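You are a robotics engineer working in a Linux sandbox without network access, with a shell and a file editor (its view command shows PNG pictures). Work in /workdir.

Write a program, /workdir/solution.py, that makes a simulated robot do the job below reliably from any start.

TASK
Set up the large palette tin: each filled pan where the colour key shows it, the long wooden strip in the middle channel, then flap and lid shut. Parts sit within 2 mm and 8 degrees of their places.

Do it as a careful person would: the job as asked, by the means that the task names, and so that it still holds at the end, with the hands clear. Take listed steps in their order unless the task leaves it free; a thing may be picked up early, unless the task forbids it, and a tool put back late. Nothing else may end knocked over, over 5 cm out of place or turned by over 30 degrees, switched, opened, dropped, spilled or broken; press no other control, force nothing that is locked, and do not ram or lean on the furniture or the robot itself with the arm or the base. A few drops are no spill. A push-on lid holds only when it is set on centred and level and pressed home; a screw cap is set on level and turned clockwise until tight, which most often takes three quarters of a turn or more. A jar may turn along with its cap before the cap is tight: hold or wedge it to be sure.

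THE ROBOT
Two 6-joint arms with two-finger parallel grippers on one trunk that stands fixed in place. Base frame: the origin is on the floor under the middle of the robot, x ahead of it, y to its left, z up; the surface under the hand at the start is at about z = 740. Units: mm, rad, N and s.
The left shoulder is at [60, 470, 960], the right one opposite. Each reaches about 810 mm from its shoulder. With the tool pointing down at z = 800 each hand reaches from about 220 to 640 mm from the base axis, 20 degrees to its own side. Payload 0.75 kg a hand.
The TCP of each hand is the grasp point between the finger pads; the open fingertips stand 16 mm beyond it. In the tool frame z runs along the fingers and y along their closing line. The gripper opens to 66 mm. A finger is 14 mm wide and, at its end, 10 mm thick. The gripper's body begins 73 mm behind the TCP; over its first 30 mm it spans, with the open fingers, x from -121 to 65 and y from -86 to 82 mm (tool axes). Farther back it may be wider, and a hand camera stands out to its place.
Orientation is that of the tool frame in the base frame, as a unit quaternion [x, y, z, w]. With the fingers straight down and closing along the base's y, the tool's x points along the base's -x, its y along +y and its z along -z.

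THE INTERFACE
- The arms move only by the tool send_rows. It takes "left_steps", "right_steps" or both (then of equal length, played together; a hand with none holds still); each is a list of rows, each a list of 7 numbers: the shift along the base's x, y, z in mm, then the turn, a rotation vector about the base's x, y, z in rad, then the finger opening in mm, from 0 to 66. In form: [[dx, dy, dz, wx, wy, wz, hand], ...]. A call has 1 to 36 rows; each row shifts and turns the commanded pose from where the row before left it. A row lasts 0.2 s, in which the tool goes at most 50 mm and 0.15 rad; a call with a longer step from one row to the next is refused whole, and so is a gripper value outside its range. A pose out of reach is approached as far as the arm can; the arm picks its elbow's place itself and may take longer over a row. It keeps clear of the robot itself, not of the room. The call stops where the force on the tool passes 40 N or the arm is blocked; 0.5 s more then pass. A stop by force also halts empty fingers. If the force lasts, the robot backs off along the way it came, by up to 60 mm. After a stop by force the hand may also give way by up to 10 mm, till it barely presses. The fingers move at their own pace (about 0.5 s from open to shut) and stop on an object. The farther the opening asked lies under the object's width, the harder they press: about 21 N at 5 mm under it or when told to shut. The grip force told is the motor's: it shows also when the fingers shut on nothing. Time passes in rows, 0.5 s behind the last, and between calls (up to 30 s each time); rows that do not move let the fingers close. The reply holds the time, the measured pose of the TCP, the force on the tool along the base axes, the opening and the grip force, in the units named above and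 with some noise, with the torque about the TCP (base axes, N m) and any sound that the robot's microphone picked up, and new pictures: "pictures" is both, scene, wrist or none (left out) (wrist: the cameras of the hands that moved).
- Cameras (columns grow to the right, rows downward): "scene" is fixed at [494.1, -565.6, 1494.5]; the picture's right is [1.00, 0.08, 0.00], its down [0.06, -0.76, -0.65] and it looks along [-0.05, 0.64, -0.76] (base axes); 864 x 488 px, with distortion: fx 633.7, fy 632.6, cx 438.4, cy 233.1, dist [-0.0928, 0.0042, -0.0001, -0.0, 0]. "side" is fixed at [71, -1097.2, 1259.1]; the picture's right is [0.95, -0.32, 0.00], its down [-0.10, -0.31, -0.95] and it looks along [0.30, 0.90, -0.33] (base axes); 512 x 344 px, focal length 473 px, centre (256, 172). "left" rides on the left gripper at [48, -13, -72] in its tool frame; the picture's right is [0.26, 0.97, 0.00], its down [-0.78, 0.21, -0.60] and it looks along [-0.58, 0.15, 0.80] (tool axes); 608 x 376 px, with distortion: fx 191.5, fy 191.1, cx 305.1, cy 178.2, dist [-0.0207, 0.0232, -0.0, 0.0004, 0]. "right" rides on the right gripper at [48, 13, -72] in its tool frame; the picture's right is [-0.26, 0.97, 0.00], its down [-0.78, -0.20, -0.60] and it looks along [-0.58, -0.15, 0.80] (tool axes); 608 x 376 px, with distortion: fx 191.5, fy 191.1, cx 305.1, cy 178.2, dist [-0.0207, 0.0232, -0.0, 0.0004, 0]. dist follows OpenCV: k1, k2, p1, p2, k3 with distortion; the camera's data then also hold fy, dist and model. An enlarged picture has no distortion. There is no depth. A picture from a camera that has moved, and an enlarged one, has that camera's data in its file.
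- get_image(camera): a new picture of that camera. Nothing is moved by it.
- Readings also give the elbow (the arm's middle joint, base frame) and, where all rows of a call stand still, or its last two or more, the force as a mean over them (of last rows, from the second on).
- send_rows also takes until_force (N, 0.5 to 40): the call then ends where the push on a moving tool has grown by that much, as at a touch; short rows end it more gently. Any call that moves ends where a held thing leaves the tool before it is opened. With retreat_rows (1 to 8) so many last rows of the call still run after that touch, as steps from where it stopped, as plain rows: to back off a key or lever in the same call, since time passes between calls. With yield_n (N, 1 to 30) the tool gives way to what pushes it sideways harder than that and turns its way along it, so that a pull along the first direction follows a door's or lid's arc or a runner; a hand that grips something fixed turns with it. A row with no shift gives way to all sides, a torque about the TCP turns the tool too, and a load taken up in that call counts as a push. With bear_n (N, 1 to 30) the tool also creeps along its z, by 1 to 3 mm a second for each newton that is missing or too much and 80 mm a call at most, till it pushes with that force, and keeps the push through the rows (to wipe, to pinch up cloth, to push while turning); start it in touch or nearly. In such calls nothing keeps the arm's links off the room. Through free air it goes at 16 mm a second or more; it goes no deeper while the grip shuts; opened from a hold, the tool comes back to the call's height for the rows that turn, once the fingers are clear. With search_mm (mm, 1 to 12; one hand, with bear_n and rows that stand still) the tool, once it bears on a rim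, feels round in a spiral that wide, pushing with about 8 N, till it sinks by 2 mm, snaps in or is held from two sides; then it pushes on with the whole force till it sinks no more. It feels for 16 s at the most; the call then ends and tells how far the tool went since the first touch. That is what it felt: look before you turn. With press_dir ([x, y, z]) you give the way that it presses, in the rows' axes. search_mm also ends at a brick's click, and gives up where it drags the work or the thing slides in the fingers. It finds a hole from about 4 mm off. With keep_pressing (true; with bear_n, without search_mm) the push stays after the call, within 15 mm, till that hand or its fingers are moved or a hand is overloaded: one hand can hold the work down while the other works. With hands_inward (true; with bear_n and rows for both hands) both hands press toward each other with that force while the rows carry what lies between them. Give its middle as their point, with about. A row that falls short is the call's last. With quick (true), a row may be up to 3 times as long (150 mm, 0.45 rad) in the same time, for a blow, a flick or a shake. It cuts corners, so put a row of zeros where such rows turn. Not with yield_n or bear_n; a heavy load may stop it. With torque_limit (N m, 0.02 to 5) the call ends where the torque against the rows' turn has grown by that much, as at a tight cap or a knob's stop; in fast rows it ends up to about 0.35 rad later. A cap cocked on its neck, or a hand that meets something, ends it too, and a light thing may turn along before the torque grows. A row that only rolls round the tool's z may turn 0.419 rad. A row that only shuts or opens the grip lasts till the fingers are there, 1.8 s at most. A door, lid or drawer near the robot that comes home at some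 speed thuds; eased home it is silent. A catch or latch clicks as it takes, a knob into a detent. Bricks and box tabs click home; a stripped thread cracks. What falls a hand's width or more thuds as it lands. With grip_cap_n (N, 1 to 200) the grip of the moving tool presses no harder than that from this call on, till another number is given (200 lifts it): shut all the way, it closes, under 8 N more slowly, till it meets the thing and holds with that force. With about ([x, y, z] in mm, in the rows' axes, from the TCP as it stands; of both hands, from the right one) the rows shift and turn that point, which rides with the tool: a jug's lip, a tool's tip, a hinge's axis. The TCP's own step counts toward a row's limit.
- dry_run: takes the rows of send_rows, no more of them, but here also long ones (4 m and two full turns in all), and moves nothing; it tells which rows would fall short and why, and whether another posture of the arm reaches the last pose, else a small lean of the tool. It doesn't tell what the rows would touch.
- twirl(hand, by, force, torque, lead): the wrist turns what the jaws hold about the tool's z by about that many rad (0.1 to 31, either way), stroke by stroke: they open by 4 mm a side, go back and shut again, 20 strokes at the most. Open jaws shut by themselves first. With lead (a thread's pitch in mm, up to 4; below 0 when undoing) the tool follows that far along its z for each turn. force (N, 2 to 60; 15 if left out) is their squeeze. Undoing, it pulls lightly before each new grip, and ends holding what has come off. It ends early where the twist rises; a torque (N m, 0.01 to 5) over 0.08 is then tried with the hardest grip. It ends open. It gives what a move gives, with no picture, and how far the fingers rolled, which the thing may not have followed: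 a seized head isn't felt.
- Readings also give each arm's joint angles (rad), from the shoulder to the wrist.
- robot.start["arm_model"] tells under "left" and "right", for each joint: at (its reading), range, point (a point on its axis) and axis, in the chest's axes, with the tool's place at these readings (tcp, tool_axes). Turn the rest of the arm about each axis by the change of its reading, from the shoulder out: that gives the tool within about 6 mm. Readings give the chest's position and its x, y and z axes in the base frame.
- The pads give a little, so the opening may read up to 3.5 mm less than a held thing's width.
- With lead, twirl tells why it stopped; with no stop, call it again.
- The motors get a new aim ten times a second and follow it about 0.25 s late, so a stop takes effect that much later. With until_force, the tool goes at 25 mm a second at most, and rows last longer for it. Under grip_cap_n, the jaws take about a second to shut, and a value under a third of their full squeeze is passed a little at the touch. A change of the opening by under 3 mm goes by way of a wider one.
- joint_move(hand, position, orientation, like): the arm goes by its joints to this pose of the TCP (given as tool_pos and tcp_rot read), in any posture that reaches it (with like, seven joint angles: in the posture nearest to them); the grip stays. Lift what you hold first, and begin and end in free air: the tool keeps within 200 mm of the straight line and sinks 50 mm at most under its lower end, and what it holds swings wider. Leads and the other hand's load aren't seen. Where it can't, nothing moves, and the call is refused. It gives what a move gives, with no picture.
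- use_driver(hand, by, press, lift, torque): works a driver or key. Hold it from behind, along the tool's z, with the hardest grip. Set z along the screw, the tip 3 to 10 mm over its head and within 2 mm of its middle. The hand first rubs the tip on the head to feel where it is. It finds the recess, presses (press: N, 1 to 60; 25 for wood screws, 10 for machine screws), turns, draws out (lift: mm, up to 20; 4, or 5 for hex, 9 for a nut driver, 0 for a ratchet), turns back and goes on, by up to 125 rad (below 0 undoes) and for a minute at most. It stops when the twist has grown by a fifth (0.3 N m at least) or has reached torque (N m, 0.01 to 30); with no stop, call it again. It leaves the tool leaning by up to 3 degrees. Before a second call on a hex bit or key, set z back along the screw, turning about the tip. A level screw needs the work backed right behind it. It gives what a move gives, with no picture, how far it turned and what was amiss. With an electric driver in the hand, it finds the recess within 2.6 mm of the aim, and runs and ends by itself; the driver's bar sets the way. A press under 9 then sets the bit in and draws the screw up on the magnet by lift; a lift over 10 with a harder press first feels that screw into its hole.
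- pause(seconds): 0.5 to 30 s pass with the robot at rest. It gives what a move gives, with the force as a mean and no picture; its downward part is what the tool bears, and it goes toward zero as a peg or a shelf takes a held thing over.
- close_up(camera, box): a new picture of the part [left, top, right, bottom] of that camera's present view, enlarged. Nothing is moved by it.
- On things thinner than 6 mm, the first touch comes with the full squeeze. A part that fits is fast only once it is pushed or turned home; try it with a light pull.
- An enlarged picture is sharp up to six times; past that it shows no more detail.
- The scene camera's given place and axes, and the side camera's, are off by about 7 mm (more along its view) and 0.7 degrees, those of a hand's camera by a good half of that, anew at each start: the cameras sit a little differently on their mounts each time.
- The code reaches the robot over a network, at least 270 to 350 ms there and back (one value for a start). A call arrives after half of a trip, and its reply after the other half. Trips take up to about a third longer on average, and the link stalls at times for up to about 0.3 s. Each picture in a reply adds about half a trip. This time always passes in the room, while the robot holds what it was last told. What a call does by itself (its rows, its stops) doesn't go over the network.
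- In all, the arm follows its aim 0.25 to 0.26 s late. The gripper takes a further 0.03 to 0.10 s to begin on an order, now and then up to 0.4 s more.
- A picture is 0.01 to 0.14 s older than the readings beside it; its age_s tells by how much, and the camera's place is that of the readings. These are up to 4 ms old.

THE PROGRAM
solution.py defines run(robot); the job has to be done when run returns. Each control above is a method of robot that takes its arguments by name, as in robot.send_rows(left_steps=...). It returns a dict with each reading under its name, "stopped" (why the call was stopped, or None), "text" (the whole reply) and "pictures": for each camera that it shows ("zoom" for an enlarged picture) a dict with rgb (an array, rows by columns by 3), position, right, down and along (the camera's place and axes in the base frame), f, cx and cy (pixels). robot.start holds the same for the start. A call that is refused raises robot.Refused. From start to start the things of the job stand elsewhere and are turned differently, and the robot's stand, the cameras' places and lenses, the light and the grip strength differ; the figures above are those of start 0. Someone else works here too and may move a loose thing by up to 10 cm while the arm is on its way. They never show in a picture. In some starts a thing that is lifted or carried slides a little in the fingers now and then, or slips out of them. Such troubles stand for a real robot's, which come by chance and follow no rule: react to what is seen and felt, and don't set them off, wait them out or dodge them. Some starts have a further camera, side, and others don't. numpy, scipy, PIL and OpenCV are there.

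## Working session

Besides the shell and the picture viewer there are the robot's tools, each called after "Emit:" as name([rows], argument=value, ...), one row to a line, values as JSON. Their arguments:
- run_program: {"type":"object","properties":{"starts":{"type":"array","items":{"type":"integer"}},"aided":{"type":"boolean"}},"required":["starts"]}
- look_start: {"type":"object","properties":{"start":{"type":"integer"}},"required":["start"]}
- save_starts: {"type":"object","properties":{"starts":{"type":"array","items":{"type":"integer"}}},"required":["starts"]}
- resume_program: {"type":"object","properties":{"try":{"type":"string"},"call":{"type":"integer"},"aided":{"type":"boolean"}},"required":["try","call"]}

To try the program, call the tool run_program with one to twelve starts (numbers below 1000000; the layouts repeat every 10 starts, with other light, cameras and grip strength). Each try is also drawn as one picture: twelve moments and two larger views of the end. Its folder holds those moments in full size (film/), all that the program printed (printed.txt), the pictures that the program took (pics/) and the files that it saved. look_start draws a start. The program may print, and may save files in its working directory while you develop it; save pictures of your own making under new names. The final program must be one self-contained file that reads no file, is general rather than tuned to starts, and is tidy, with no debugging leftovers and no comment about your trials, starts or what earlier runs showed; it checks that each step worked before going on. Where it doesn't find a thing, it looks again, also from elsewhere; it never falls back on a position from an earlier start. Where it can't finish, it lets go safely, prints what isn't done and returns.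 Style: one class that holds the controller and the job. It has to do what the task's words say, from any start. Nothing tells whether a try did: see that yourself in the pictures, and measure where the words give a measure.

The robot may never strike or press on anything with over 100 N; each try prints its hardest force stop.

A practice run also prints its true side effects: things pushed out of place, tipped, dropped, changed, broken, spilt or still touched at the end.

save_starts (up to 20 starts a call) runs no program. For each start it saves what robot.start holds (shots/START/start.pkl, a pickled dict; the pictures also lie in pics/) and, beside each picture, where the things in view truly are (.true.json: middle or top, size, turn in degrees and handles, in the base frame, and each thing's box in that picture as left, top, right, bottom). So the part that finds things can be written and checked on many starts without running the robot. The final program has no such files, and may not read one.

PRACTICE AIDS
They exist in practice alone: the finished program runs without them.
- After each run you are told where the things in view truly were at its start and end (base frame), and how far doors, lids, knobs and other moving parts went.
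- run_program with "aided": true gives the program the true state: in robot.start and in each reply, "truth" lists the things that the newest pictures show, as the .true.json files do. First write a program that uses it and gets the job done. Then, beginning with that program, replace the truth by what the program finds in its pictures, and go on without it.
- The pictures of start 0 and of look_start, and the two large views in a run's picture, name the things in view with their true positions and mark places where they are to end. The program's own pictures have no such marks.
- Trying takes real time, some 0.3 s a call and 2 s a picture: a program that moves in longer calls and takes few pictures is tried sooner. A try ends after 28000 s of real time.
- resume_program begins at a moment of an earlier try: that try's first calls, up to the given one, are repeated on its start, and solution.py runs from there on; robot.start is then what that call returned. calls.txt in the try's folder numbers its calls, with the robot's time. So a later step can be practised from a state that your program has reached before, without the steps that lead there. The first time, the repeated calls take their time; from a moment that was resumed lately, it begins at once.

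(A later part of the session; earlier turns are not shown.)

```bash
cd /workdir && ls && cat build.sh && wc -l src/* && ls runs | tail -12
```

```text
__pycache__
an1.py
an2.py
an3.py
an4.py
base.py
build.sh
data
dev1.py
e.py
exp
fit0.py
kin.py
lg.sh
mont.py
my
off.py
ov.py
pics
runs
sc.py
shots
solution.py
src
src_v1
src_v2
src_v3
src_v4
src_v5
src_v6
src_v7
start0
t1.py
t10.py
t11.py
t12.py
t13.py
t14.py
t15.py
t16.py
t17.py
t18.py
t19.py
t2.py
t20.py
t21.py
t22.py
t23.py
t24.py
t25.py
t26.py
t27.py
t28.py
t29.py
t3.py
t30.py
t31.py
t32.py
t33.py
t34.py
t35.py
t36.py
t37.py
t38.py
t39.py
t4.py
t40.py
t41.py
t42.py
t43.py
t44.py
t45.py
t46.py
t47.py
t48.py
t49.py
t5.py
t50.py
t51.py
t52.py
t53.py
t54.py
t55.py
t56.py
t57.py
t58.py
t59.py
t6.py
t60.py
t61.py
t62.py
t63.py
t64.py
t7.py
t8.py
t9.py
tt.py
#!/bin/bash
# ./build.sh            -> final solution.py ;  ./build.sh exp/x.py -> dev build with that experiment
cd /workdir
if [ -z "$1" ]; then cat src/p[1-9]_*.py > solution.py; else cat src/p[1-9]_*.py exp/dev.py "$@" > solution.py; fi
python3 -m py_compile solution.py && wc -l solution.py
   156 src/p1_geom.py
   182 src/p2_edges.py
   592 src/p3_models.py
   273 src/p4_motion.py
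   372 src/p5_seeing.py
   173 src/p6_plan.py
   175 src/p7_handling.py
   183 src/p8_leaves.py
   154 src/p9_job.py
  2260 total
032_start64
032_start74
033_start63
033_start64
033_start74
033_start84
034_start101
034_start102
034_start104
034_start106
034_start108
034_start109
```

```bash
cd /workdir && cat src/p1_geom* src/p2_edges* src/p3_models*
```

```text
from collections import Counter
from functools import cache
from itertools import chain, islice, product
from types import SimpleNamespace

import cv2
import numpy as np
from scipy.optimize import linear_sum_assignment
from scipy.spatial.transform import Rotation

HANDS = ("left", "right")
UP = np.array([0.0, 0.0, 1.0])

# Arm: elbow seen from the shoulder at zero angles, forearm, wrist to TCP (mm).
UPPER_ARM, FOREARM, HAND = (59.55, 300.0), 300.0, 199.8
JOINT_MIN = np.array([-3.0, -1.75, 0.55, -2.9, 0.25, -2.95])
JOINT_MAX = np.array([3.0, 1.195, 2.9, 2.9, 2.1, 2.95])
# The joints' sag under gravity, half their dead bands, and the run-up that frees them from sticking (rad).
JOINT_SAG = np.array([0, -24, -9, 0, -1, 0]) * 1e-3
JOINT_BAND = np.array([5.5, 15.5, 5, 2.5, 2, 4]) * 1e-3
RUN_UP = np.array([12, 22, 18, 20, 24, 20]) * 1e-3
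# Doubt in an arm's joint zeros (rad) and in its camera's place (mm) and turn (rad) before calibration.
ARM_DOUBT = np.array([0.04, 0.008, 0.012, 0.05, 0.05, 0.05, 5, 5, 8, 0.008, 0.008, 0.008])
OPEN = 66.0

# The room: table height, the corner (x, z) of the robot's deck, and the standing colour key, which leans back.
TABLE, DECK = 740.0, (186.0, 850.0)
NEAREST_CARD, CARD_LEAN = 600.0, 0.55
# The TCP's heights for hovering over a part and for crossing the table.
HOVER, CROSSING = TABLE + 46, TABLE + 72
# The usual and the least height of the gripper's body over the table.
BODY_HEIGHT, LOW_BODY = 42.0, 20.0
# How far down a part's sides the pads reach when it is to go into the tin, and when it is just moved.
SHALLOW, DEEP = 5.3, 7.5
# How far past a part's top the fingertips are sent, so that the arm's give presses on it with a few newtons.
PRESS = 4.0
# The height that the fingers keep in reserve as they let a part go in the tin, lest they drag it along.
SPARE = 2.4


def rot(vector):
    """Rotation matrix of a rotation vector."""
    return cv2.Rodrigues(np.asarray(vector, float))[0]


def rotvec(matrix):
    """Rotation vector of a rotation matrix."""
    m = matrix[:3, :3]
    v = 0.5 * np.array([m[2, 1] - m[1, 2], m[0, 2] - m[2, 0], m[1, 0] - m[0, 1]])
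    sine, cosine = np.linalg.norm(v), 0.5 * (np.trace(m) - 1)
    if cosine < -0.99:
        return cv2.Rodrigues(np.ascontiguousarray(m))[0].ravel()
    return v if sine < 1e-9 else v * np.arctan2(sine, cosine) / sine


def ry(a):
    c, s = np.cos(a), np.sin(a)
    return np.array([[c, 0, s], [0, 1, 0], [-s, 0, c]])


def rz(a):
    c, s = np.cos(a), np.sin(a)
    return np.array([[c, -s, 0], [s, c, 0], [0, 0, 1]])


def pose(rotation=np.eye(3), position=(0, 0, 0)):
    t = np.eye(4)
    t[:3, :3], t[:3, 3] = rotation, position
    return t


def flat_pose(x, y, z, yaw):
    return pose(rz(yaw), (x, y, z))


def yaw_of(t):
    return np.arctan2(t[1, 0] - t[0, 1], t[0, 0] + t[1, 1])


def inverse(t):
    return pose(t[:3, :3].T, -t[:3, :3].T @ t[:3, 3])


def apply(t, points):
    return np.asarray(points, float) @ t[:3, :3].T + t[:3, 3]


def shifted(t, shift):
    return pose(t[:3, :3], t[:3, 3] + shift)


def nudged(t, step):
    """The pose shifted by step[:3] and turned about its own origin by step[3:]."""
    return pose(rot(step[3:]) @ t[:3, :3], t[:3, 3] + step[:3])


def difference(a, b):
    """The step that nudges pose b to pose a."""
    return np.r_[a[:3, 3] - b[:3, 3], rotvec(a[:3, :3] @ b[:3, :3].T)]


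def unit(v):
    return np.asarray(v, float) / np.linalg.norm(v)


def wrap(angle, period=2 * np.pi):
    return (angle + period / 2) % period - period / 2


def arm_frames(shoulder, q):
    """The TCP's pose, and a point on each joint's axis and its direction."""
    waist = rz(q[0])
    upper = waist @ ry(q[1])
    elbow = shoulder + upper @ (UPPER_ARM[0], 0, UPPER_ARM[1])
    fore = upper @ ry(q[2])
    wrist = elbow + fore[:, 2] * FOREARM
    rolled = fore @ rz(q[3])
    tool = rolled @ ry(q[4]) @ rz(q[5])
    points = np.array([shoulder, shoulder, elbow, wrist, wrist, wrist])
    axes = np.array([UP, waist[:, 1], waist[:, 1], fore[:, 2], rolled[:, 1], tool[:, 2]])
    return pose(tool, wrist + tool[:, 2] * HAND), points, axes


def forward(shoulder, q):
    return arm_frames(shoulder, q)[0]


def joints_for(shoulder, t):
    """Joint angles (elbow up, wrist unflipped) for a TCP pose; the arm is stretched if it is too far."""
    w = t[:3, 3] - t[:3, 2] * HAND - shoulder
    upper, bend = np.hypot(*UPPER_ARM), np.arctan2(*UPPER_ARM)
    span = np.linalg.norm(w)
    elbow = np.arccos(np.clip((span ** 2 - upper ** 2 - FOREARM ** 2) / (2 * upper * FOREARM), -1, 1))
    q0 = np.arctan2(w[1], w[0])
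    q1 = (np.arctan2(np.hypot(w[0], w[1]), w[2]) - bend
          - np.arctan2(FOREARM * np.sin(elbow), upper + FOREARM * np.cos(elbow)))
    m = (rz(q0) @ ry(q1 + elbow + bend)).T @ t[:3, :3]
    return np.array([q0, q1, elbow + bend, np.arctan2(m[1, 2], m[0, 2]),
                     np.arccos(np.clip(m[2, 2], -1, 1)), np.arctan2(m[2, 1], -m[2, 0])])


def in_range(q):
    return bool(np.all(q >= JOINT_MIN) and np.all(q <= JOINT_MAX))


def awkwardness(q):
    """How near an arm is to being stretched, or its joints to their limits."""
    return 20 * max(0, q[1] - 1.15) + 3 * max(0, 1.0 - q[2]) + max(0, 0.6 - q[4]) + max(0, abs(q[5]) - 2.5)


def tool_axes(heading, lean):
    """Tool pointing down with its camera facing the heading, the fingertips leaning that way too."""
    return rz(heading) @ ry(np.pi - lean)


PARKED = {"left": pose(tool_axes(0, 0), (310, 350, 990)), "right": pose(tool_axes(0, 0), (310, -350, 990))}


def make_view(picture, camera):
    """An enlarged (distortion-free) picture from a camera at this pose, prepared for measuring."""
    rgb = np.asarray(picture["rgb"], np.float32)
    soft = cv2.GaussianBlur(rgb, (0, 0), 0.7)
    return SimpleNamespace(rgb=rgb, pale=soft.min(axis=2), warm=np.maximum(soft[..., 0] - soft[..., 2] + 25, 0),
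                           lit=np.minimum(soft.max(axis=2), 120), free=np.ones(rgb.shape[:2], np.uint8),
                           camera=camera, f=picture["f"], centre=np.array([picture["cx"], picture["cy"]]) - 0.5)


def in_camera(view, points):
    return (points - view.camera[:3, 3]) @ view.camera[:3, :3]


def project(view, points):
    """The pixels at which points show; far outside the picture for those that aren't in front of the camera."""
    p = in_camera(view, points)
    return np.where(p[..., 2:] > 20, view.f * p[..., :2] / np.maximum(p[..., 2:], 20) + view.centre, -1e4)


def sample(image, pixels, nearest=False):
    """Values of an image at pixels (rows x columns x 2); zero outside it."""
    return cv2.remap(image, pixels.astype(np.float32), None, cv2.INTER_NEAREST if nearest else cv2.INTER_LINEAR)


def in_sight(view, points):
    """Which points show in the part of the picture that may be measured."""
    pixels = project(view, points)
    if not pixels.size:
        return np.zeros(0, bool)
    return sample(view.free, pixels.reshape(-1, *pixels.shape[-2:]), nearest=True).reshape(pixels.shape[:-1]) > 0


def outline(half_x, half_y, radius, z, step, x=0.0):
    """Edges round a level rounded rectangle that is brighter inside.

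    An edge is four vectors: a point, its tangent, the way to the brighter side and the side it shows from.
    """
    rows = []
    for side in range(4):
        a, b = (half_x, half_y) if side % 2 == 0 else (half_y, half_x)
        count = max(1, round(2 * (b - radius) / step))
        part = [(a, s * (b - radius), 0.0) for s in (np.arange(count) * 2 + 1) / count - 1]
        count = round(radius * np.pi / 2 / step)
        part += [(a - radius + radius * np.cos(t), b - radius + radius * np.sin(t), t)
                 for t in (np.arange(count) + 0.5) * np.pi / 2 / max(count, 1)]
        for u, v, t in part:
            outward = rz(side * np.pi / 2 + t)
            rows.append([rz(side * np.pi / 2) @ (u, v, z) + (x, 0, 0), outward[:, 1], -outward[:, 0], UP])
    return np.array(rows)


def segment(start, end, bright, step, face=UP):
    """Edges along a straight line."""
    start, end = np.asarray(start, float), np.asarray(end, float)
    count = max(1, round(np.linalg.norm(end - start) / step))
    rows = np.empty((count, 4, 3))
    rows[:, 0] = start + np.outer((np.arange(count) + 0.5) / count, end - start)
    rows[:, 1], rows[:, 2], rows[:, 3] = unit(end - start), bright, face
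    return rows


def flipped(edges):
    """The same edges, brighter on the other side."""
    return edges * np.array([1, 1, -1, 1])[:, None]


def faced(edges, sign):
    """The same edges, showing only from their brighter (1) or darker (-1) side."""
    return np.concatenate([edges[:, :3], sign * edges[:, 2:3]], axis=1)


def showing(edges, eye, boxes=()):
    """The edges that face the eye and aren't behind a box."""
    edges = edges[np.sum((eye - edges[:, 0]) * edges[:, 3], axis=1) > 0]
    return edges[~hidden(edges[:, 0], eye, boxes)]


def silhouette(edges, eye, boxes=()):
    """Of the borders of a solid's faces, those that make its outline as the eye sees it."""
    return showing(faced(showing(edges, eye), 1), eye, boxes)


def placed(t, edges):
    out = edges @ t[:3, :3].T
    out[:, 0] += t[:3, 3]
    return out


def hidden(points, eye, boxes):
    """Which points lie behind one of the boxes (pose, low corner, high corner), seen from the eye."""
    out = np.zeros(len(points), bool)
    for t, low, high in boxes:
        back = inverse(t)
        start = apply(back, eye)
        ray = apply(back, points) - start
        ray[np.abs(ray) < 1e-9] = 1e-9
        a, b = (low - start) / ray, (high - start) / ray
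        enter, leave = np.minimum(a, b).max(axis=1), np.maximum(a, b).min(axis=1)
        out |= (enter < leave) & (enter < 0.999) & (leave > 0)
    return out


def edge_slopes(view, edges, reach, channel):
    """Which edges are in view, their pixels and normals, and the picture's slope at each pixel across them."""
    points = edges[:, 0]
    pixels = project(view, points)
    along = project(view, points + 0.1 * edges[:, 1]) - pixels
    along /= np.linalg.norm(along, axis=1, keepdims=True) + 1e-9
    normal = along[:, ::-1] * (1, -1)
    normal *= np.sign(np.sum(normal * (project(view, points + 0.1 * edges[:, 2]) - pixels), axis=1, keepdims=True))
    line = pixels[:, None] + normal[:, None] * np.arange(-reach - 2, reach + 3)[:, None]
    values = sum(sample(getattr(view, channel), line + k * along[:, None]) for k in (-2, 0, 2)) / 3
    slopes = (values[:, 2:] - values[:, :-2]) / (values[:, 2:] + values[:, :-2] + 40)
    return sample(view.free, line, nearest=True).all(axis=1), pixels, normal, slopes


def match_edges(view, edges, reach, channel):
    """The picture's edge nearest to each model edge: pixel, normal and slope (zero where there is none)."""
    usable, pixels, normal, slopes = edge_slopes(view, edges, reach, channel)
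    middle, offsets = slopes[:, 1:-1], np.arange(-reach, reach + 1)
    crests = (middle >= slopes[:, :-2]) & (middle > slopes[:, 2:]) & (middle > 0.012)
    merit = np.where(crests, np.sqrt(np.abs(middle)), 0) * np.exp(-0.5 * (offsets / (0.8 * reach)) ** 2)
    best, row = merit.argmax(axis=1), np.arange(len(edges))
    before, peak, after = slopes[row, best], slopes[row, best + 1], slopes[row, best + 2]
    shift = offsets[best] + 0.5 * (before - after) / np.minimum(before - 2 * peak + after, -1e-6)
    found = usable & (merit[row, best] > 0)
    return usable, pixels + normal * np.where(found, shift, 0)[:, None], normal, np.where(found, peak, 0)


def fit_pose(views, edges_from, guess, spread, reaches, channel="pale"):
    """Refine an object's pose on its edges in these views.

    edges_from(eye) gives the edges that show from an eye in the object's frame. spread is the doubt in the
    guess (mm and rad, object's axes); reaches are the search widths of the passes (mm). The fit tells the
    count and the share of the edges that were met, and a score that also weighs how clear they are.
    """
    t, prior = guess, np.diag(1 / np.asarray(spread, float) ** 2)
    for reach_mm in reaches:
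        seen, terms = 0, []
        for view in views:
            edges = edges_from(apply(inverse(t), view.camera[:3, 3]))
            edges = edges[in_sight(view, apply(t, edges[:, 0]))]
            if len(edges) > 2:
                depth = np.median(in_camera(view, apply(t, edges[:, 0]))[:, 2])
                reach = int(np.clip(round(reach_mm * view.f / depth), 2, 40))
                usable, pixels, normal, slope = match_edges(view, placed(t, edges), reach, channel)
                seen, keep = seen + usable.sum(), slope > 0
                terms.append((view, edges[keep, 0], pixels[keep], normal[keep], slope[keep], reach))
        for _ in range(4):
            offset = np.r_[(t[:3, 3] - guess[:3, 3]) @ guess[:3, :3], rotvec(guess[:3, :3].T @ t[:3, :3])]
            information, pull, count, score = prior.copy(), -prior @ offset, 0, 0.0
            for view, points, pixels, normal, slope, reach in terms:
                p = in_camera(view, apply(t, points))
                miss = np.sum((pixels - view.centre - view.f * p[:, :2] / p[:, 2:]) * normal, axis=1)
                across = np.c_[normal, -np.sum(normal * p[:, :2], axis=1) / p[:, 2]] * view.f / p[:, 2:]
                across = across @ view.camera[:3, :3].T @ t[:3, :3]
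                jacobian = np.c_[across, np.cross(points, across)]
                w = np.minimum(slope / 0.08, 1) / (1 + (miss / (0.3 * reach)) ** 2) ** 2 / max(0.3 * reach, 1) ** 2
                information += jacobian.T @ (jacobian * w[:, None])
                pull += jacobian.T @ (w * miss)
                met = np.abs(miss) < np.maximum(max(1.2, 0.25 * reach), 0.35 * view.f / p[:, 2])
                count, score = count + met.sum(), score + np.sqrt(slope[met]).sum()
            step = np.linalg.solve(information, pull)
            t = t @ pose(rot(step[3:]), step[:3])
    return SimpleNamespace(pose=t, count=count, share=count / max(seen, 1), score=score,
                           information=information - prior)


def best_fit(fits, expected=None):
    """The fit with the best score; of those that score much alike, the nearest to an expected pose."""
    return max(fits, key=lambda fit: fit.score - (0 if expected is None else
                                                  0.7 * np.linalg.norm((fit.pose - expected)[:3, 3])))


def fit_noise(fit, view, wobble):
    """The covariance of a fitted pose in its own axes, with the camera's pose wobbling by so much."""
    t = inverse(view.camera) @ fit.pose
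    turn = t[:3, :3].T
    lever = np.block([[turn, turn @ np.cross(np.eye(3), t[:3, 3]).T], [np.zeros((3, 3)), turn]]) * wobble
    return np.linalg.inv(fit.information / 4 + np.diag([1e-3] * 3 + [10] * 3)) + lever @ lever.T


# The tin's frame: origin on the table under its middle, x toward the open lid, z up (mm).
FLOOR, RIM, PITCH, ROW = 2.3, 16.0, 21.53, 25.0
SLOTS = [flat_pose(x, k * PITCH, FLOOR, 0) for x in (-ROW, ROW) for k in range(3, -4, -1)]
SEATS = {**dict(enumerate(SLOTS)), "strip": flat_pose(0, 0, FLOOR, 0)}
< truncated lines 345-639 >
...a turn of the tin's pose t, at which its edges meet the most in a view."""
    eye, scale = view.camera[:3, 3], 1.2 + reach / 130
    top, span = top_view(view, t[2, 3] + RIM, t[:3, 3], 200 + reach, scale), round(reach / scale)
    pale, valid = np.log(top.rgb.min(axis=2) + 20), cv2.erode(top.valid.astype(np.uint8), np.ones((3, 3)))
    slope_y, slope_x = np.gradient(cv2.GaussianBlur(pale, (0, 0), 0.6)) * valid
    turned = [t @ flat_pose(0, 0, 0, yaw) for yaw in np.arange(-turn, turn + 0.01, 0.022)]
    ratings = np.zeros((len(turned), 2 * span + 1, 2 * span + 1))
    for t, rating in zip(turned, ratings):
        points, _, bright, _ = placed(t, edges).transpose(1, 0, 2)
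        points = eye + (points - eye) * (top.z - eye[2]) / (points[:, 2:] - eye[2])
        cells = np.round((points[:, :2] - (top.x[0, 0], top.y[0, 0])) / scale).astype(int)
        for (column, row), (u, v, _) in zip(cells, bright):
            window = np.s_[row - span:row + span + 1, column - span:column + span + 1]
            rating += np.clip(u * slope_x[window] + v * slope_y[window], -0.04, 0.1)
    return [shifted(turned[ratings[:, row, column].argmax()], scale * np.array([column - span, row - span, 0]))
            for row, column in peaks(ratings.max(axis=0), 3)]


def pan_places(top):
    """Likely places of pans: a white rim that stands out on all four sides."""
    pale = np.log(top.rgb.min(axis=2) + 20)

    def score(band):
        weakest, outward = np.inf, 0
        for x, y, half_x, half_y in ((1, 0, 0, 6), (-1, 0, 0, 6), (0, 1, 10, 0), (0, -1, 10, 0)):
            inner, rim, outer = (band(0, x * (14.4 + d), y * (8.9 + d), half_x, half_y) for d in (-2.5, 0, 2.5))
            weakest = np.minimum(weakest, rim - np.minimum(inner, outer))
            outward = outward + (rim - outer) / 4
        return (band(1, 0, 0, 15, 10) > 0.97) * (np.minimum(weakest, outward) - 0.06)

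    return best_places(top, [pale, top.valid], score, np.radians(np.arange(0, 180, 7.5)), 30, 12)


def wooden(rgb):
    red, green, blue = np.moveaxis(rgb + 10, -1, 0)
    return (red > 1.3 * blue) & (green > 0.6 * red) & (green < 0.92 * red)


def strip_places(top):
    """Likely places of the strip: a bar of wood's colour with none round it, partly out of sight if need be."""
    wood = wooden(top.rgb) & top.valid

    def score(band):
        inside = np.minimum.reduce([band(1, 0, y, 5, 11) for y in (-60, -30, 0, 30, 60)])
        beside = band(0, 20, 0, 2, 70) + band(0, -20, 0, 2, 70) + band(0, 0, 87, 5, 3) + band(0, 0, -87, 5, 3)
        return inside - 2 * beside + 0.6 * band(0, 0, 0, 9, 78) - 0.8

    return best_places(top, [wood, wood | ~top.valid], score, np.radians(np.arange(0, 180, 3)), 3, 20)


def paint_places(top, wanted):
    """Likely places of a pan with paint of this tint, whatever it lies on."""
    pale = top.rgb.min(axis=2)
    white = top.rgb[pale >= np.percentile(pale, 97)].mean(axis=0) + 1
    likeness = np.exp(-np.linalg.norm(tint(top.rgb, white) - wanted, axis=2) / 25) * top.valid

    def score(band):
        around = [band(0, *side) for side in ((17, 0, 1, 7), (-17, 0, 1, 7), (0, 11.5, 12, 1), (0, -11.5, 12, 1))]
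        return np.minimum(band(0, 6, 0, 6, 6), band(0, -6, 0, 6, 6)) - sum(around) / 4

    return best_places(top, [likeness], score, np.radians(np.arange(0, 180, 10)), 4, 8)


def colour_at(view, t, half_x, half_y):
    """Median colour of a flat patch round a pose, or None if it is out of sight."""
    x, y = np.meshgrid(np.linspace(-half_x, half_x, 15), np.linspace(-half_y, half_y, 15))
    points = apply(t, np.dstack([x, y, 0 * x]))
    free = in_sight(view, points)
    return np.median(sample(view.rgb, project(view, points))[free], axis=0) if free.mean() > 0.5 else None


def tint(colour, white):
    """A paint's colour against a white beside it, in CIE Lab with lightness weighted down."""
    share = np.clip(0.9 * colour / white, 0, 1).astype(np.float32)
    return cv2.cvtColor(share.reshape(1, -1, 3), cv2.COLOR_RGB2Lab).reshape(share.shape) * (0.7, 1, 1)


def pan_tint(view, t):
    """The tint of the paint in a pan at this pose, or None if it is out of sight."""
    paint = colour_at(view, t @ pose(position=(0, 0, 9.4)), 10.5, 5.5)
    rim = apply(t, outline(14.4, 8.9, 1.2, PART_HEIGHT, 1.0)[None, :, 0])
    whites = sample(view.rgb, project(view, rim))[in_sight(view, rim)]
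    if paint is None or len(whites) < 20 or t[:3, 2] @ unit(view.camera[:3, 3] - t[:3, 3]) < 0.25:
        return None
    return tint(paint, whites[np.argsort(whites.min(axis=1))[len(whites) * 2 // 3:]].mean(axis=0))


def whitish(thing):
    """Whether a part is a pan whose paint hardly differs from its rim."""
    return thing.half == PAN and thing.tint[0] - np.hypot(*thing.tint[1:]) > 46


def resembles(view, fit, thing):
    """Whether a fit is clear enough to be this part, and of its colour as far as that shows."""
    if thing.half == STRIP:
        colour = colour_at(view, fit.pose @ pose(position=(0, 0, PART_HEIGHT)), 4, 60)
        return fit.share > 0.6 and (colour is None or wooden(colour))
    if tumbled(fit.pose):
        return fit.share > 0.4
    colour = pan_tint(view, fit.pose)
    return (fit.share > (0.45 if whitish(thing) else 0.62)
            and (colour is None or np.linalg.norm(colour - thing.tint) < SAME_TINT))


def fit_part(views, half, guess, spread, reaches, boxes=(), shaded=False):
    """Fit a pan or the strip, which these boxes may partly hide. Of a tumbled one, only the silhouette counts."""
    def edges_from(eye):
        if not tumbled(guess):
            return showing(SHADED_PAN if shaded else PART_EDGES[half], eye, near)
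        return silhouette(BOX_EDGES[half], eye, near)

    near = [box for box in moved(inverse(guess), boxes) if distance_to(box, RIMS[half]) < 25]
    if tumbled(guess):
        spread = (np.reshape(spread, (2, 3)) @ np.abs(guess[:3, :3])).ravel()
    return fit_pose(views, edges_from, guess, spread, reaches, "pale" if half == PAN else "warm")


def fit_held_pan(view, tool, pan):
    """Fit a pan between the fingers, where it may have slid or tipped."""
    pivot, along = pose(position=FINGERTIP), np.abs(pan.hold[0, :3]).round()
    spread = np.r_[(1, 1, 2) + 2 * along, 0.08 + 0.12 * along[1], 0.08 + 0.12 * along[0], 0.04]
    guesses = [tool @ pivot @ pose(ry(pitch), (x, 0, 0)) @ inverse(pivot) @ pan.hold
               for pitch, x in product((0, 0.2, -0.2), (0, 3, -3))]
    return best_fit((fit_part([view], PAN, guess, spread, (2.5, 1.5, 0.8, 0.6), shaded=whitish(pan))
                     for guess in guesses), guesses[0])


def fit_held_strip(view, tool, strip):
    """Fit the strip between the fingers. It is taken to have sunk or tipped only if that fits far better."""
    def best(pitches, slides, spread):
        guesses = [tool @ strip.hold @ pivot @ pose(rot((pitch, 0, 0)), (0, y, 0))
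                   for pitch, y in product(pitches, slides)]
        return best_fit((fit_pose([view], lambda eye: silhouette(edges, eye), guess, spread, (2.5, 1.5, 0.8, 0.6),
                                  "warm") for guess in guesses), guesses[0])

    pivot = pose(position=(0, apply(inverse(strip.hold), FINGERTIP)[1], PART_HEIGHT - 3))
    edges = placed(inverse(pivot), BOX_EDGES[STRIP])
    level = best([0], (0, 3, -3, 6, -6), (1, 2, 0.1, 0.002, 0.005, 0.02))
    tipped = best((0, 0.06, -0.06, 0.14, -0.14), (0, 3, -3), (1, 3, 2, 0.1, 0.005, 0.02))
    fit = tipped if tipped.score > 1.15 * level.score else level
    fit.pose = fit.pose @ inverse(pivot)
    return fit


def paint_shown(views, t, wanted):
    """How clearly these views show a tint (above zero) or bare plastic (below) where a pan at a pose has its paint.

    Lightness counts for little, since a pan's sides lie in shade.
    """
    def apart(a, b):
        return np.linalg.norm((a - b) * (0.2, 1, 1))

    tints = [pan_tint(view, t) for view in views]
    return sum(apart(colour, WHITE) - apart(colour, wanted) for colour in tints if colour is not None)


def fit_tumbled(views, thing, point, boxes):
    """The pose of a part that lies on a side or on its face on the table round a point, or None.

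    Where the views don't tell on which side its paint is, that is taken to face as it last did.
    """
    def likelihood(t):
        return paint_shown(views, t, thing.tint) + 8 * t[:2, 2] @ thing.pose[:2, 2] if half == PAN else t[2, 2]

    def share(fit):
        return np.mean([fit_part([view], half, fit.pose, (2, 2, 1, 0.02, 0.02, 0.05), (2, 1, 0.7), boxes).share
                        for view in views])

    half, beside = thing.half, SimpleNamespace(**{**vars(views[0]), "free": views[0].free.copy()})
    for box in boxes:
        cover(beside, corners(box), 0)
    eye, top, fits = beside.camera[:3, 3], top_view(beside, point[2], point, 60 + half[1], 1.0), []
    for (_, t), tumble in product(paint_places(top, WHITE) if half == PAN else strip_places(top), TUMBLES[half]):
        height = 1.5 * apply(tumble, (0, 0, PART_HEIGHT / 2))[2]
        x, y, _ = eye + (t[:3, 3] - eye) * (TABLE + height - eye[2]) / (top.z - eye[2])
        for turn in (0, 0.3, -0.3) if half == PAN else (0,):
            fit = fit_part(views, half, flat_pose(x, y, TABLE, yaw_of(t) + turn) @ tumble,
                           (5, 5, 2, 0.01, 0.01, 0.3), (5, 3, 2, 1.5), boxes)
            level = fit.pose @ inverse(tumble)
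            fit.pose = flat_pose(*level[:2, 3], TABLE, yaw_of(level)) @ tumble
            if fit.share > 0.35 and fit.count > 50 and separation([part_box(fit.pose, half)], boxes) > -3:
                fits.append(fit)
    fit = max(fits, key=share, default=None)
    if fit is None or share(fit) < 0.65:
        return None
    t = max(fit.pose, fit.pose @ TUMBLES[half][0], key=likelihood)
    return t if tumbled(t) else None


def share_met(view, t, edges):
    """The share of these edges that a view shows, with their object at a pose."""
    return fit_pose([view], lambda eye: showing(edges, eye), t, (0.5, 0.5, 0.5, 0.002, 0.002, 0.002), (1, 0.6)).share


def standing_angle(view, tin, name):
    """The angle at which the outline of a standing leaf meets the most edges in a view."""
    leaf = LEAVES[name]
    (near, _, _), (far, side, _) = leaf.low, leaf.high
    rim = np.concatenate([outline((far - near) / 2, side, 8.5, z, 4, (near + far) / 2)
                          for z in (leaf.low[2], leaf.high[2])])
    rim = rim[np.abs(rim[:, 0, 0] - leaf.hinge[0]) > 15]

    def score(angle):
        usable, _, _, slopes = edge_slopes(view, placed(tin @ swing(name, angle), rim), 2, "pale")
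        met = np.minimum(np.abs(slopes).max(axis=1) / 0.06, 1)[usable].sum() / max(usable.sum(), 30)
        return met - 0.5 * (angle - np.pi / 2) ** 2

    return max(np.radians(np.arange(55, 126, 1.5)), key=score)


def square(t, half_x, half_y):
    """The corners of a rectangle round a pose."""
    return apply(t, [(x, y, 0) for x in (-half_x, half_x) for y in (-half_y, half_y)])


# The cells of the map of the table.
GROUND_CELL = 4.0
GROUND = np.dstack(np.broadcast_arrays(*np.meshgrid(np.arange(150, 800, GROUND_CELL),
                                                    np.arange(-600, 600, GROUND_CELL)), TABLE))
# The middle of the part of a hand's picture that the fingers leave free.
SIGHT = unit((0, -0.55, 1))
# How far apart two measurements of one paint's tint may lie, and the tint of a pan's bare plastic.
SAME_TINT, WHITE = 30.0, tint(np.ones(3), 1)
# What the calibrated arm's model still misses in the camera's place (mm) and turn (rad).
WOBBLE = np.array([0.35, 0.35, 0.35, 0.002, 0.002, 0.002])


def grip(turn, lean, depth, along=0.0):
    """A part's pose in the tool frame, for a tool of this heading and lean whose pads reach so deep down it."""
    axes = tool_axes(turn, lean)
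    middle = rz(turn) @ (along + 4 * np.sin(lean), 0, PART_HEIGHT - depth + PAD_HALF_WIDTH * abs(np.sin(lean)))
    return inverse(pose(axes, middle - axes @ FINGERTIP))


def both_ways(t):
    return t, t @ flat_pose(0, 0, 0, np.pi)


def straddle(name, way, angle, depth, least_gap, resting):
    """The tool's pose in the tin's frame, and its gap, with a leaf's side edge between the open fingers.

    As resting goes from 0 to 1, the edge goes from midway between them to lying on the lower one.
    """
    leaf, turned = LEAVES[name], swing(name, angle)
    outward = leaf.side * swing(name, np.pi / 2 + way.roll * (angle - np.pi / 2))[:3, 0]
    along = way.flip * unit(outward - way.axis * (outward @ way.axis))
    axes = np.c_[along, np.cross(way.axis, along), way.axis]
    under, upper = (leaf.low[2], leaf.high[2])[::1 if angle < np.pi / 2 else -1]
    edge = apply(turned, (leaf.hinge[0] + leaf.side * way.radius, way.side * leaf.high[1], under))
    slab = np.stack(np.meshgrid(np.arange(-30, 31, 2), -way.side * np.arange(40), (0, upper - under)), axis=-1)
    x, y, z = (slab.reshape(-1, 3) @ turned[:3, :3].T @ axes).T
    upward = np.sign(axes[2, 1]) or 1
    between = upward * y[(z < depth) & (np.abs(x) < PAD_HALF_WIDTH + 0.3 * np.maximum(depth - z - 6, 0))]
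    gap = max(least_gap, 4 * np.ceil((np.ptp(between) + 12 + 22 * max(0, abs(angle - np.pi / 2) - 0.4)) / 4))
    middle = between.min() + (resting * gap + (1 - resting) * np.ptp(between)) / 2
    return pose(axes, edge + axes @ ((0, upward * middle, depth) - FINGERTIP)), gap


def pinch(way, angle, tilt):
    """The tool's pose in the tin's frame with the lid's side wall between the pads, tilted about the hinge."""
    leaf = LEAVES["lid"]
    axes = rot((-way.side * way.lean, 0, 0)) @ ry(angle - tilt) @ tool_axes(way.heading, 0)
    lowest = SWATCHES[0, 2] + 1.5 + PAD_HALF_WIDTH * abs(axes[2, 0])
    tip = (leaf.hinge[0] + way.radius, way.side * (leaf.high[1] - 0.7), lowest)
    return swing("lid", angle) @ pose(axes, tip - axes @ FINGERTIP)


@cache
def grips(half, final):
    """Ways to hold a part, the plainest first: to seat it in the tin, or else just to move it.

    The strip is held so far forward that the hand's camera sees its end.
    """
    leans = (0, -7, 7, -14, 14, -20, 20, 26) + (() if final else (32, 38, 43))
    shares, best = (0, 0.25, -0.25, 0.5, -0.5), 0.0
    if half == STRIP:
        shares, best = (0.4, 0.55, 0.7) + (() if final else (0.2, 0, -0.3)), 0.4
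    ways = [SimpleNamespace(hold=grip(turn, np.radians(lean), SHALLOW if final else DEEP, share * length), half=half,
                            width=2 * width, lean=lean, cost=(lean / 25) ** 2 + 6 * (share - best) ** 2)
            for turn, length, width in ((0, *half), (np.pi / 2, *half[::-1])) if 2 * width < OPEN
            for lean in leans for share in shares]
    return sorted(ways, key=lambda way: way.cost)


def over(t):
    """The pose above this one at which the tool hovers."""
    return shifted(t, (0, 0, max(HOVER - t[2, 3], 20)))


def on_table(t):
    """Whether a part at this pose lies flat on the table."""
    return t[2, 3] < TABLE + 2 and t[2, 2] > 0.995
```

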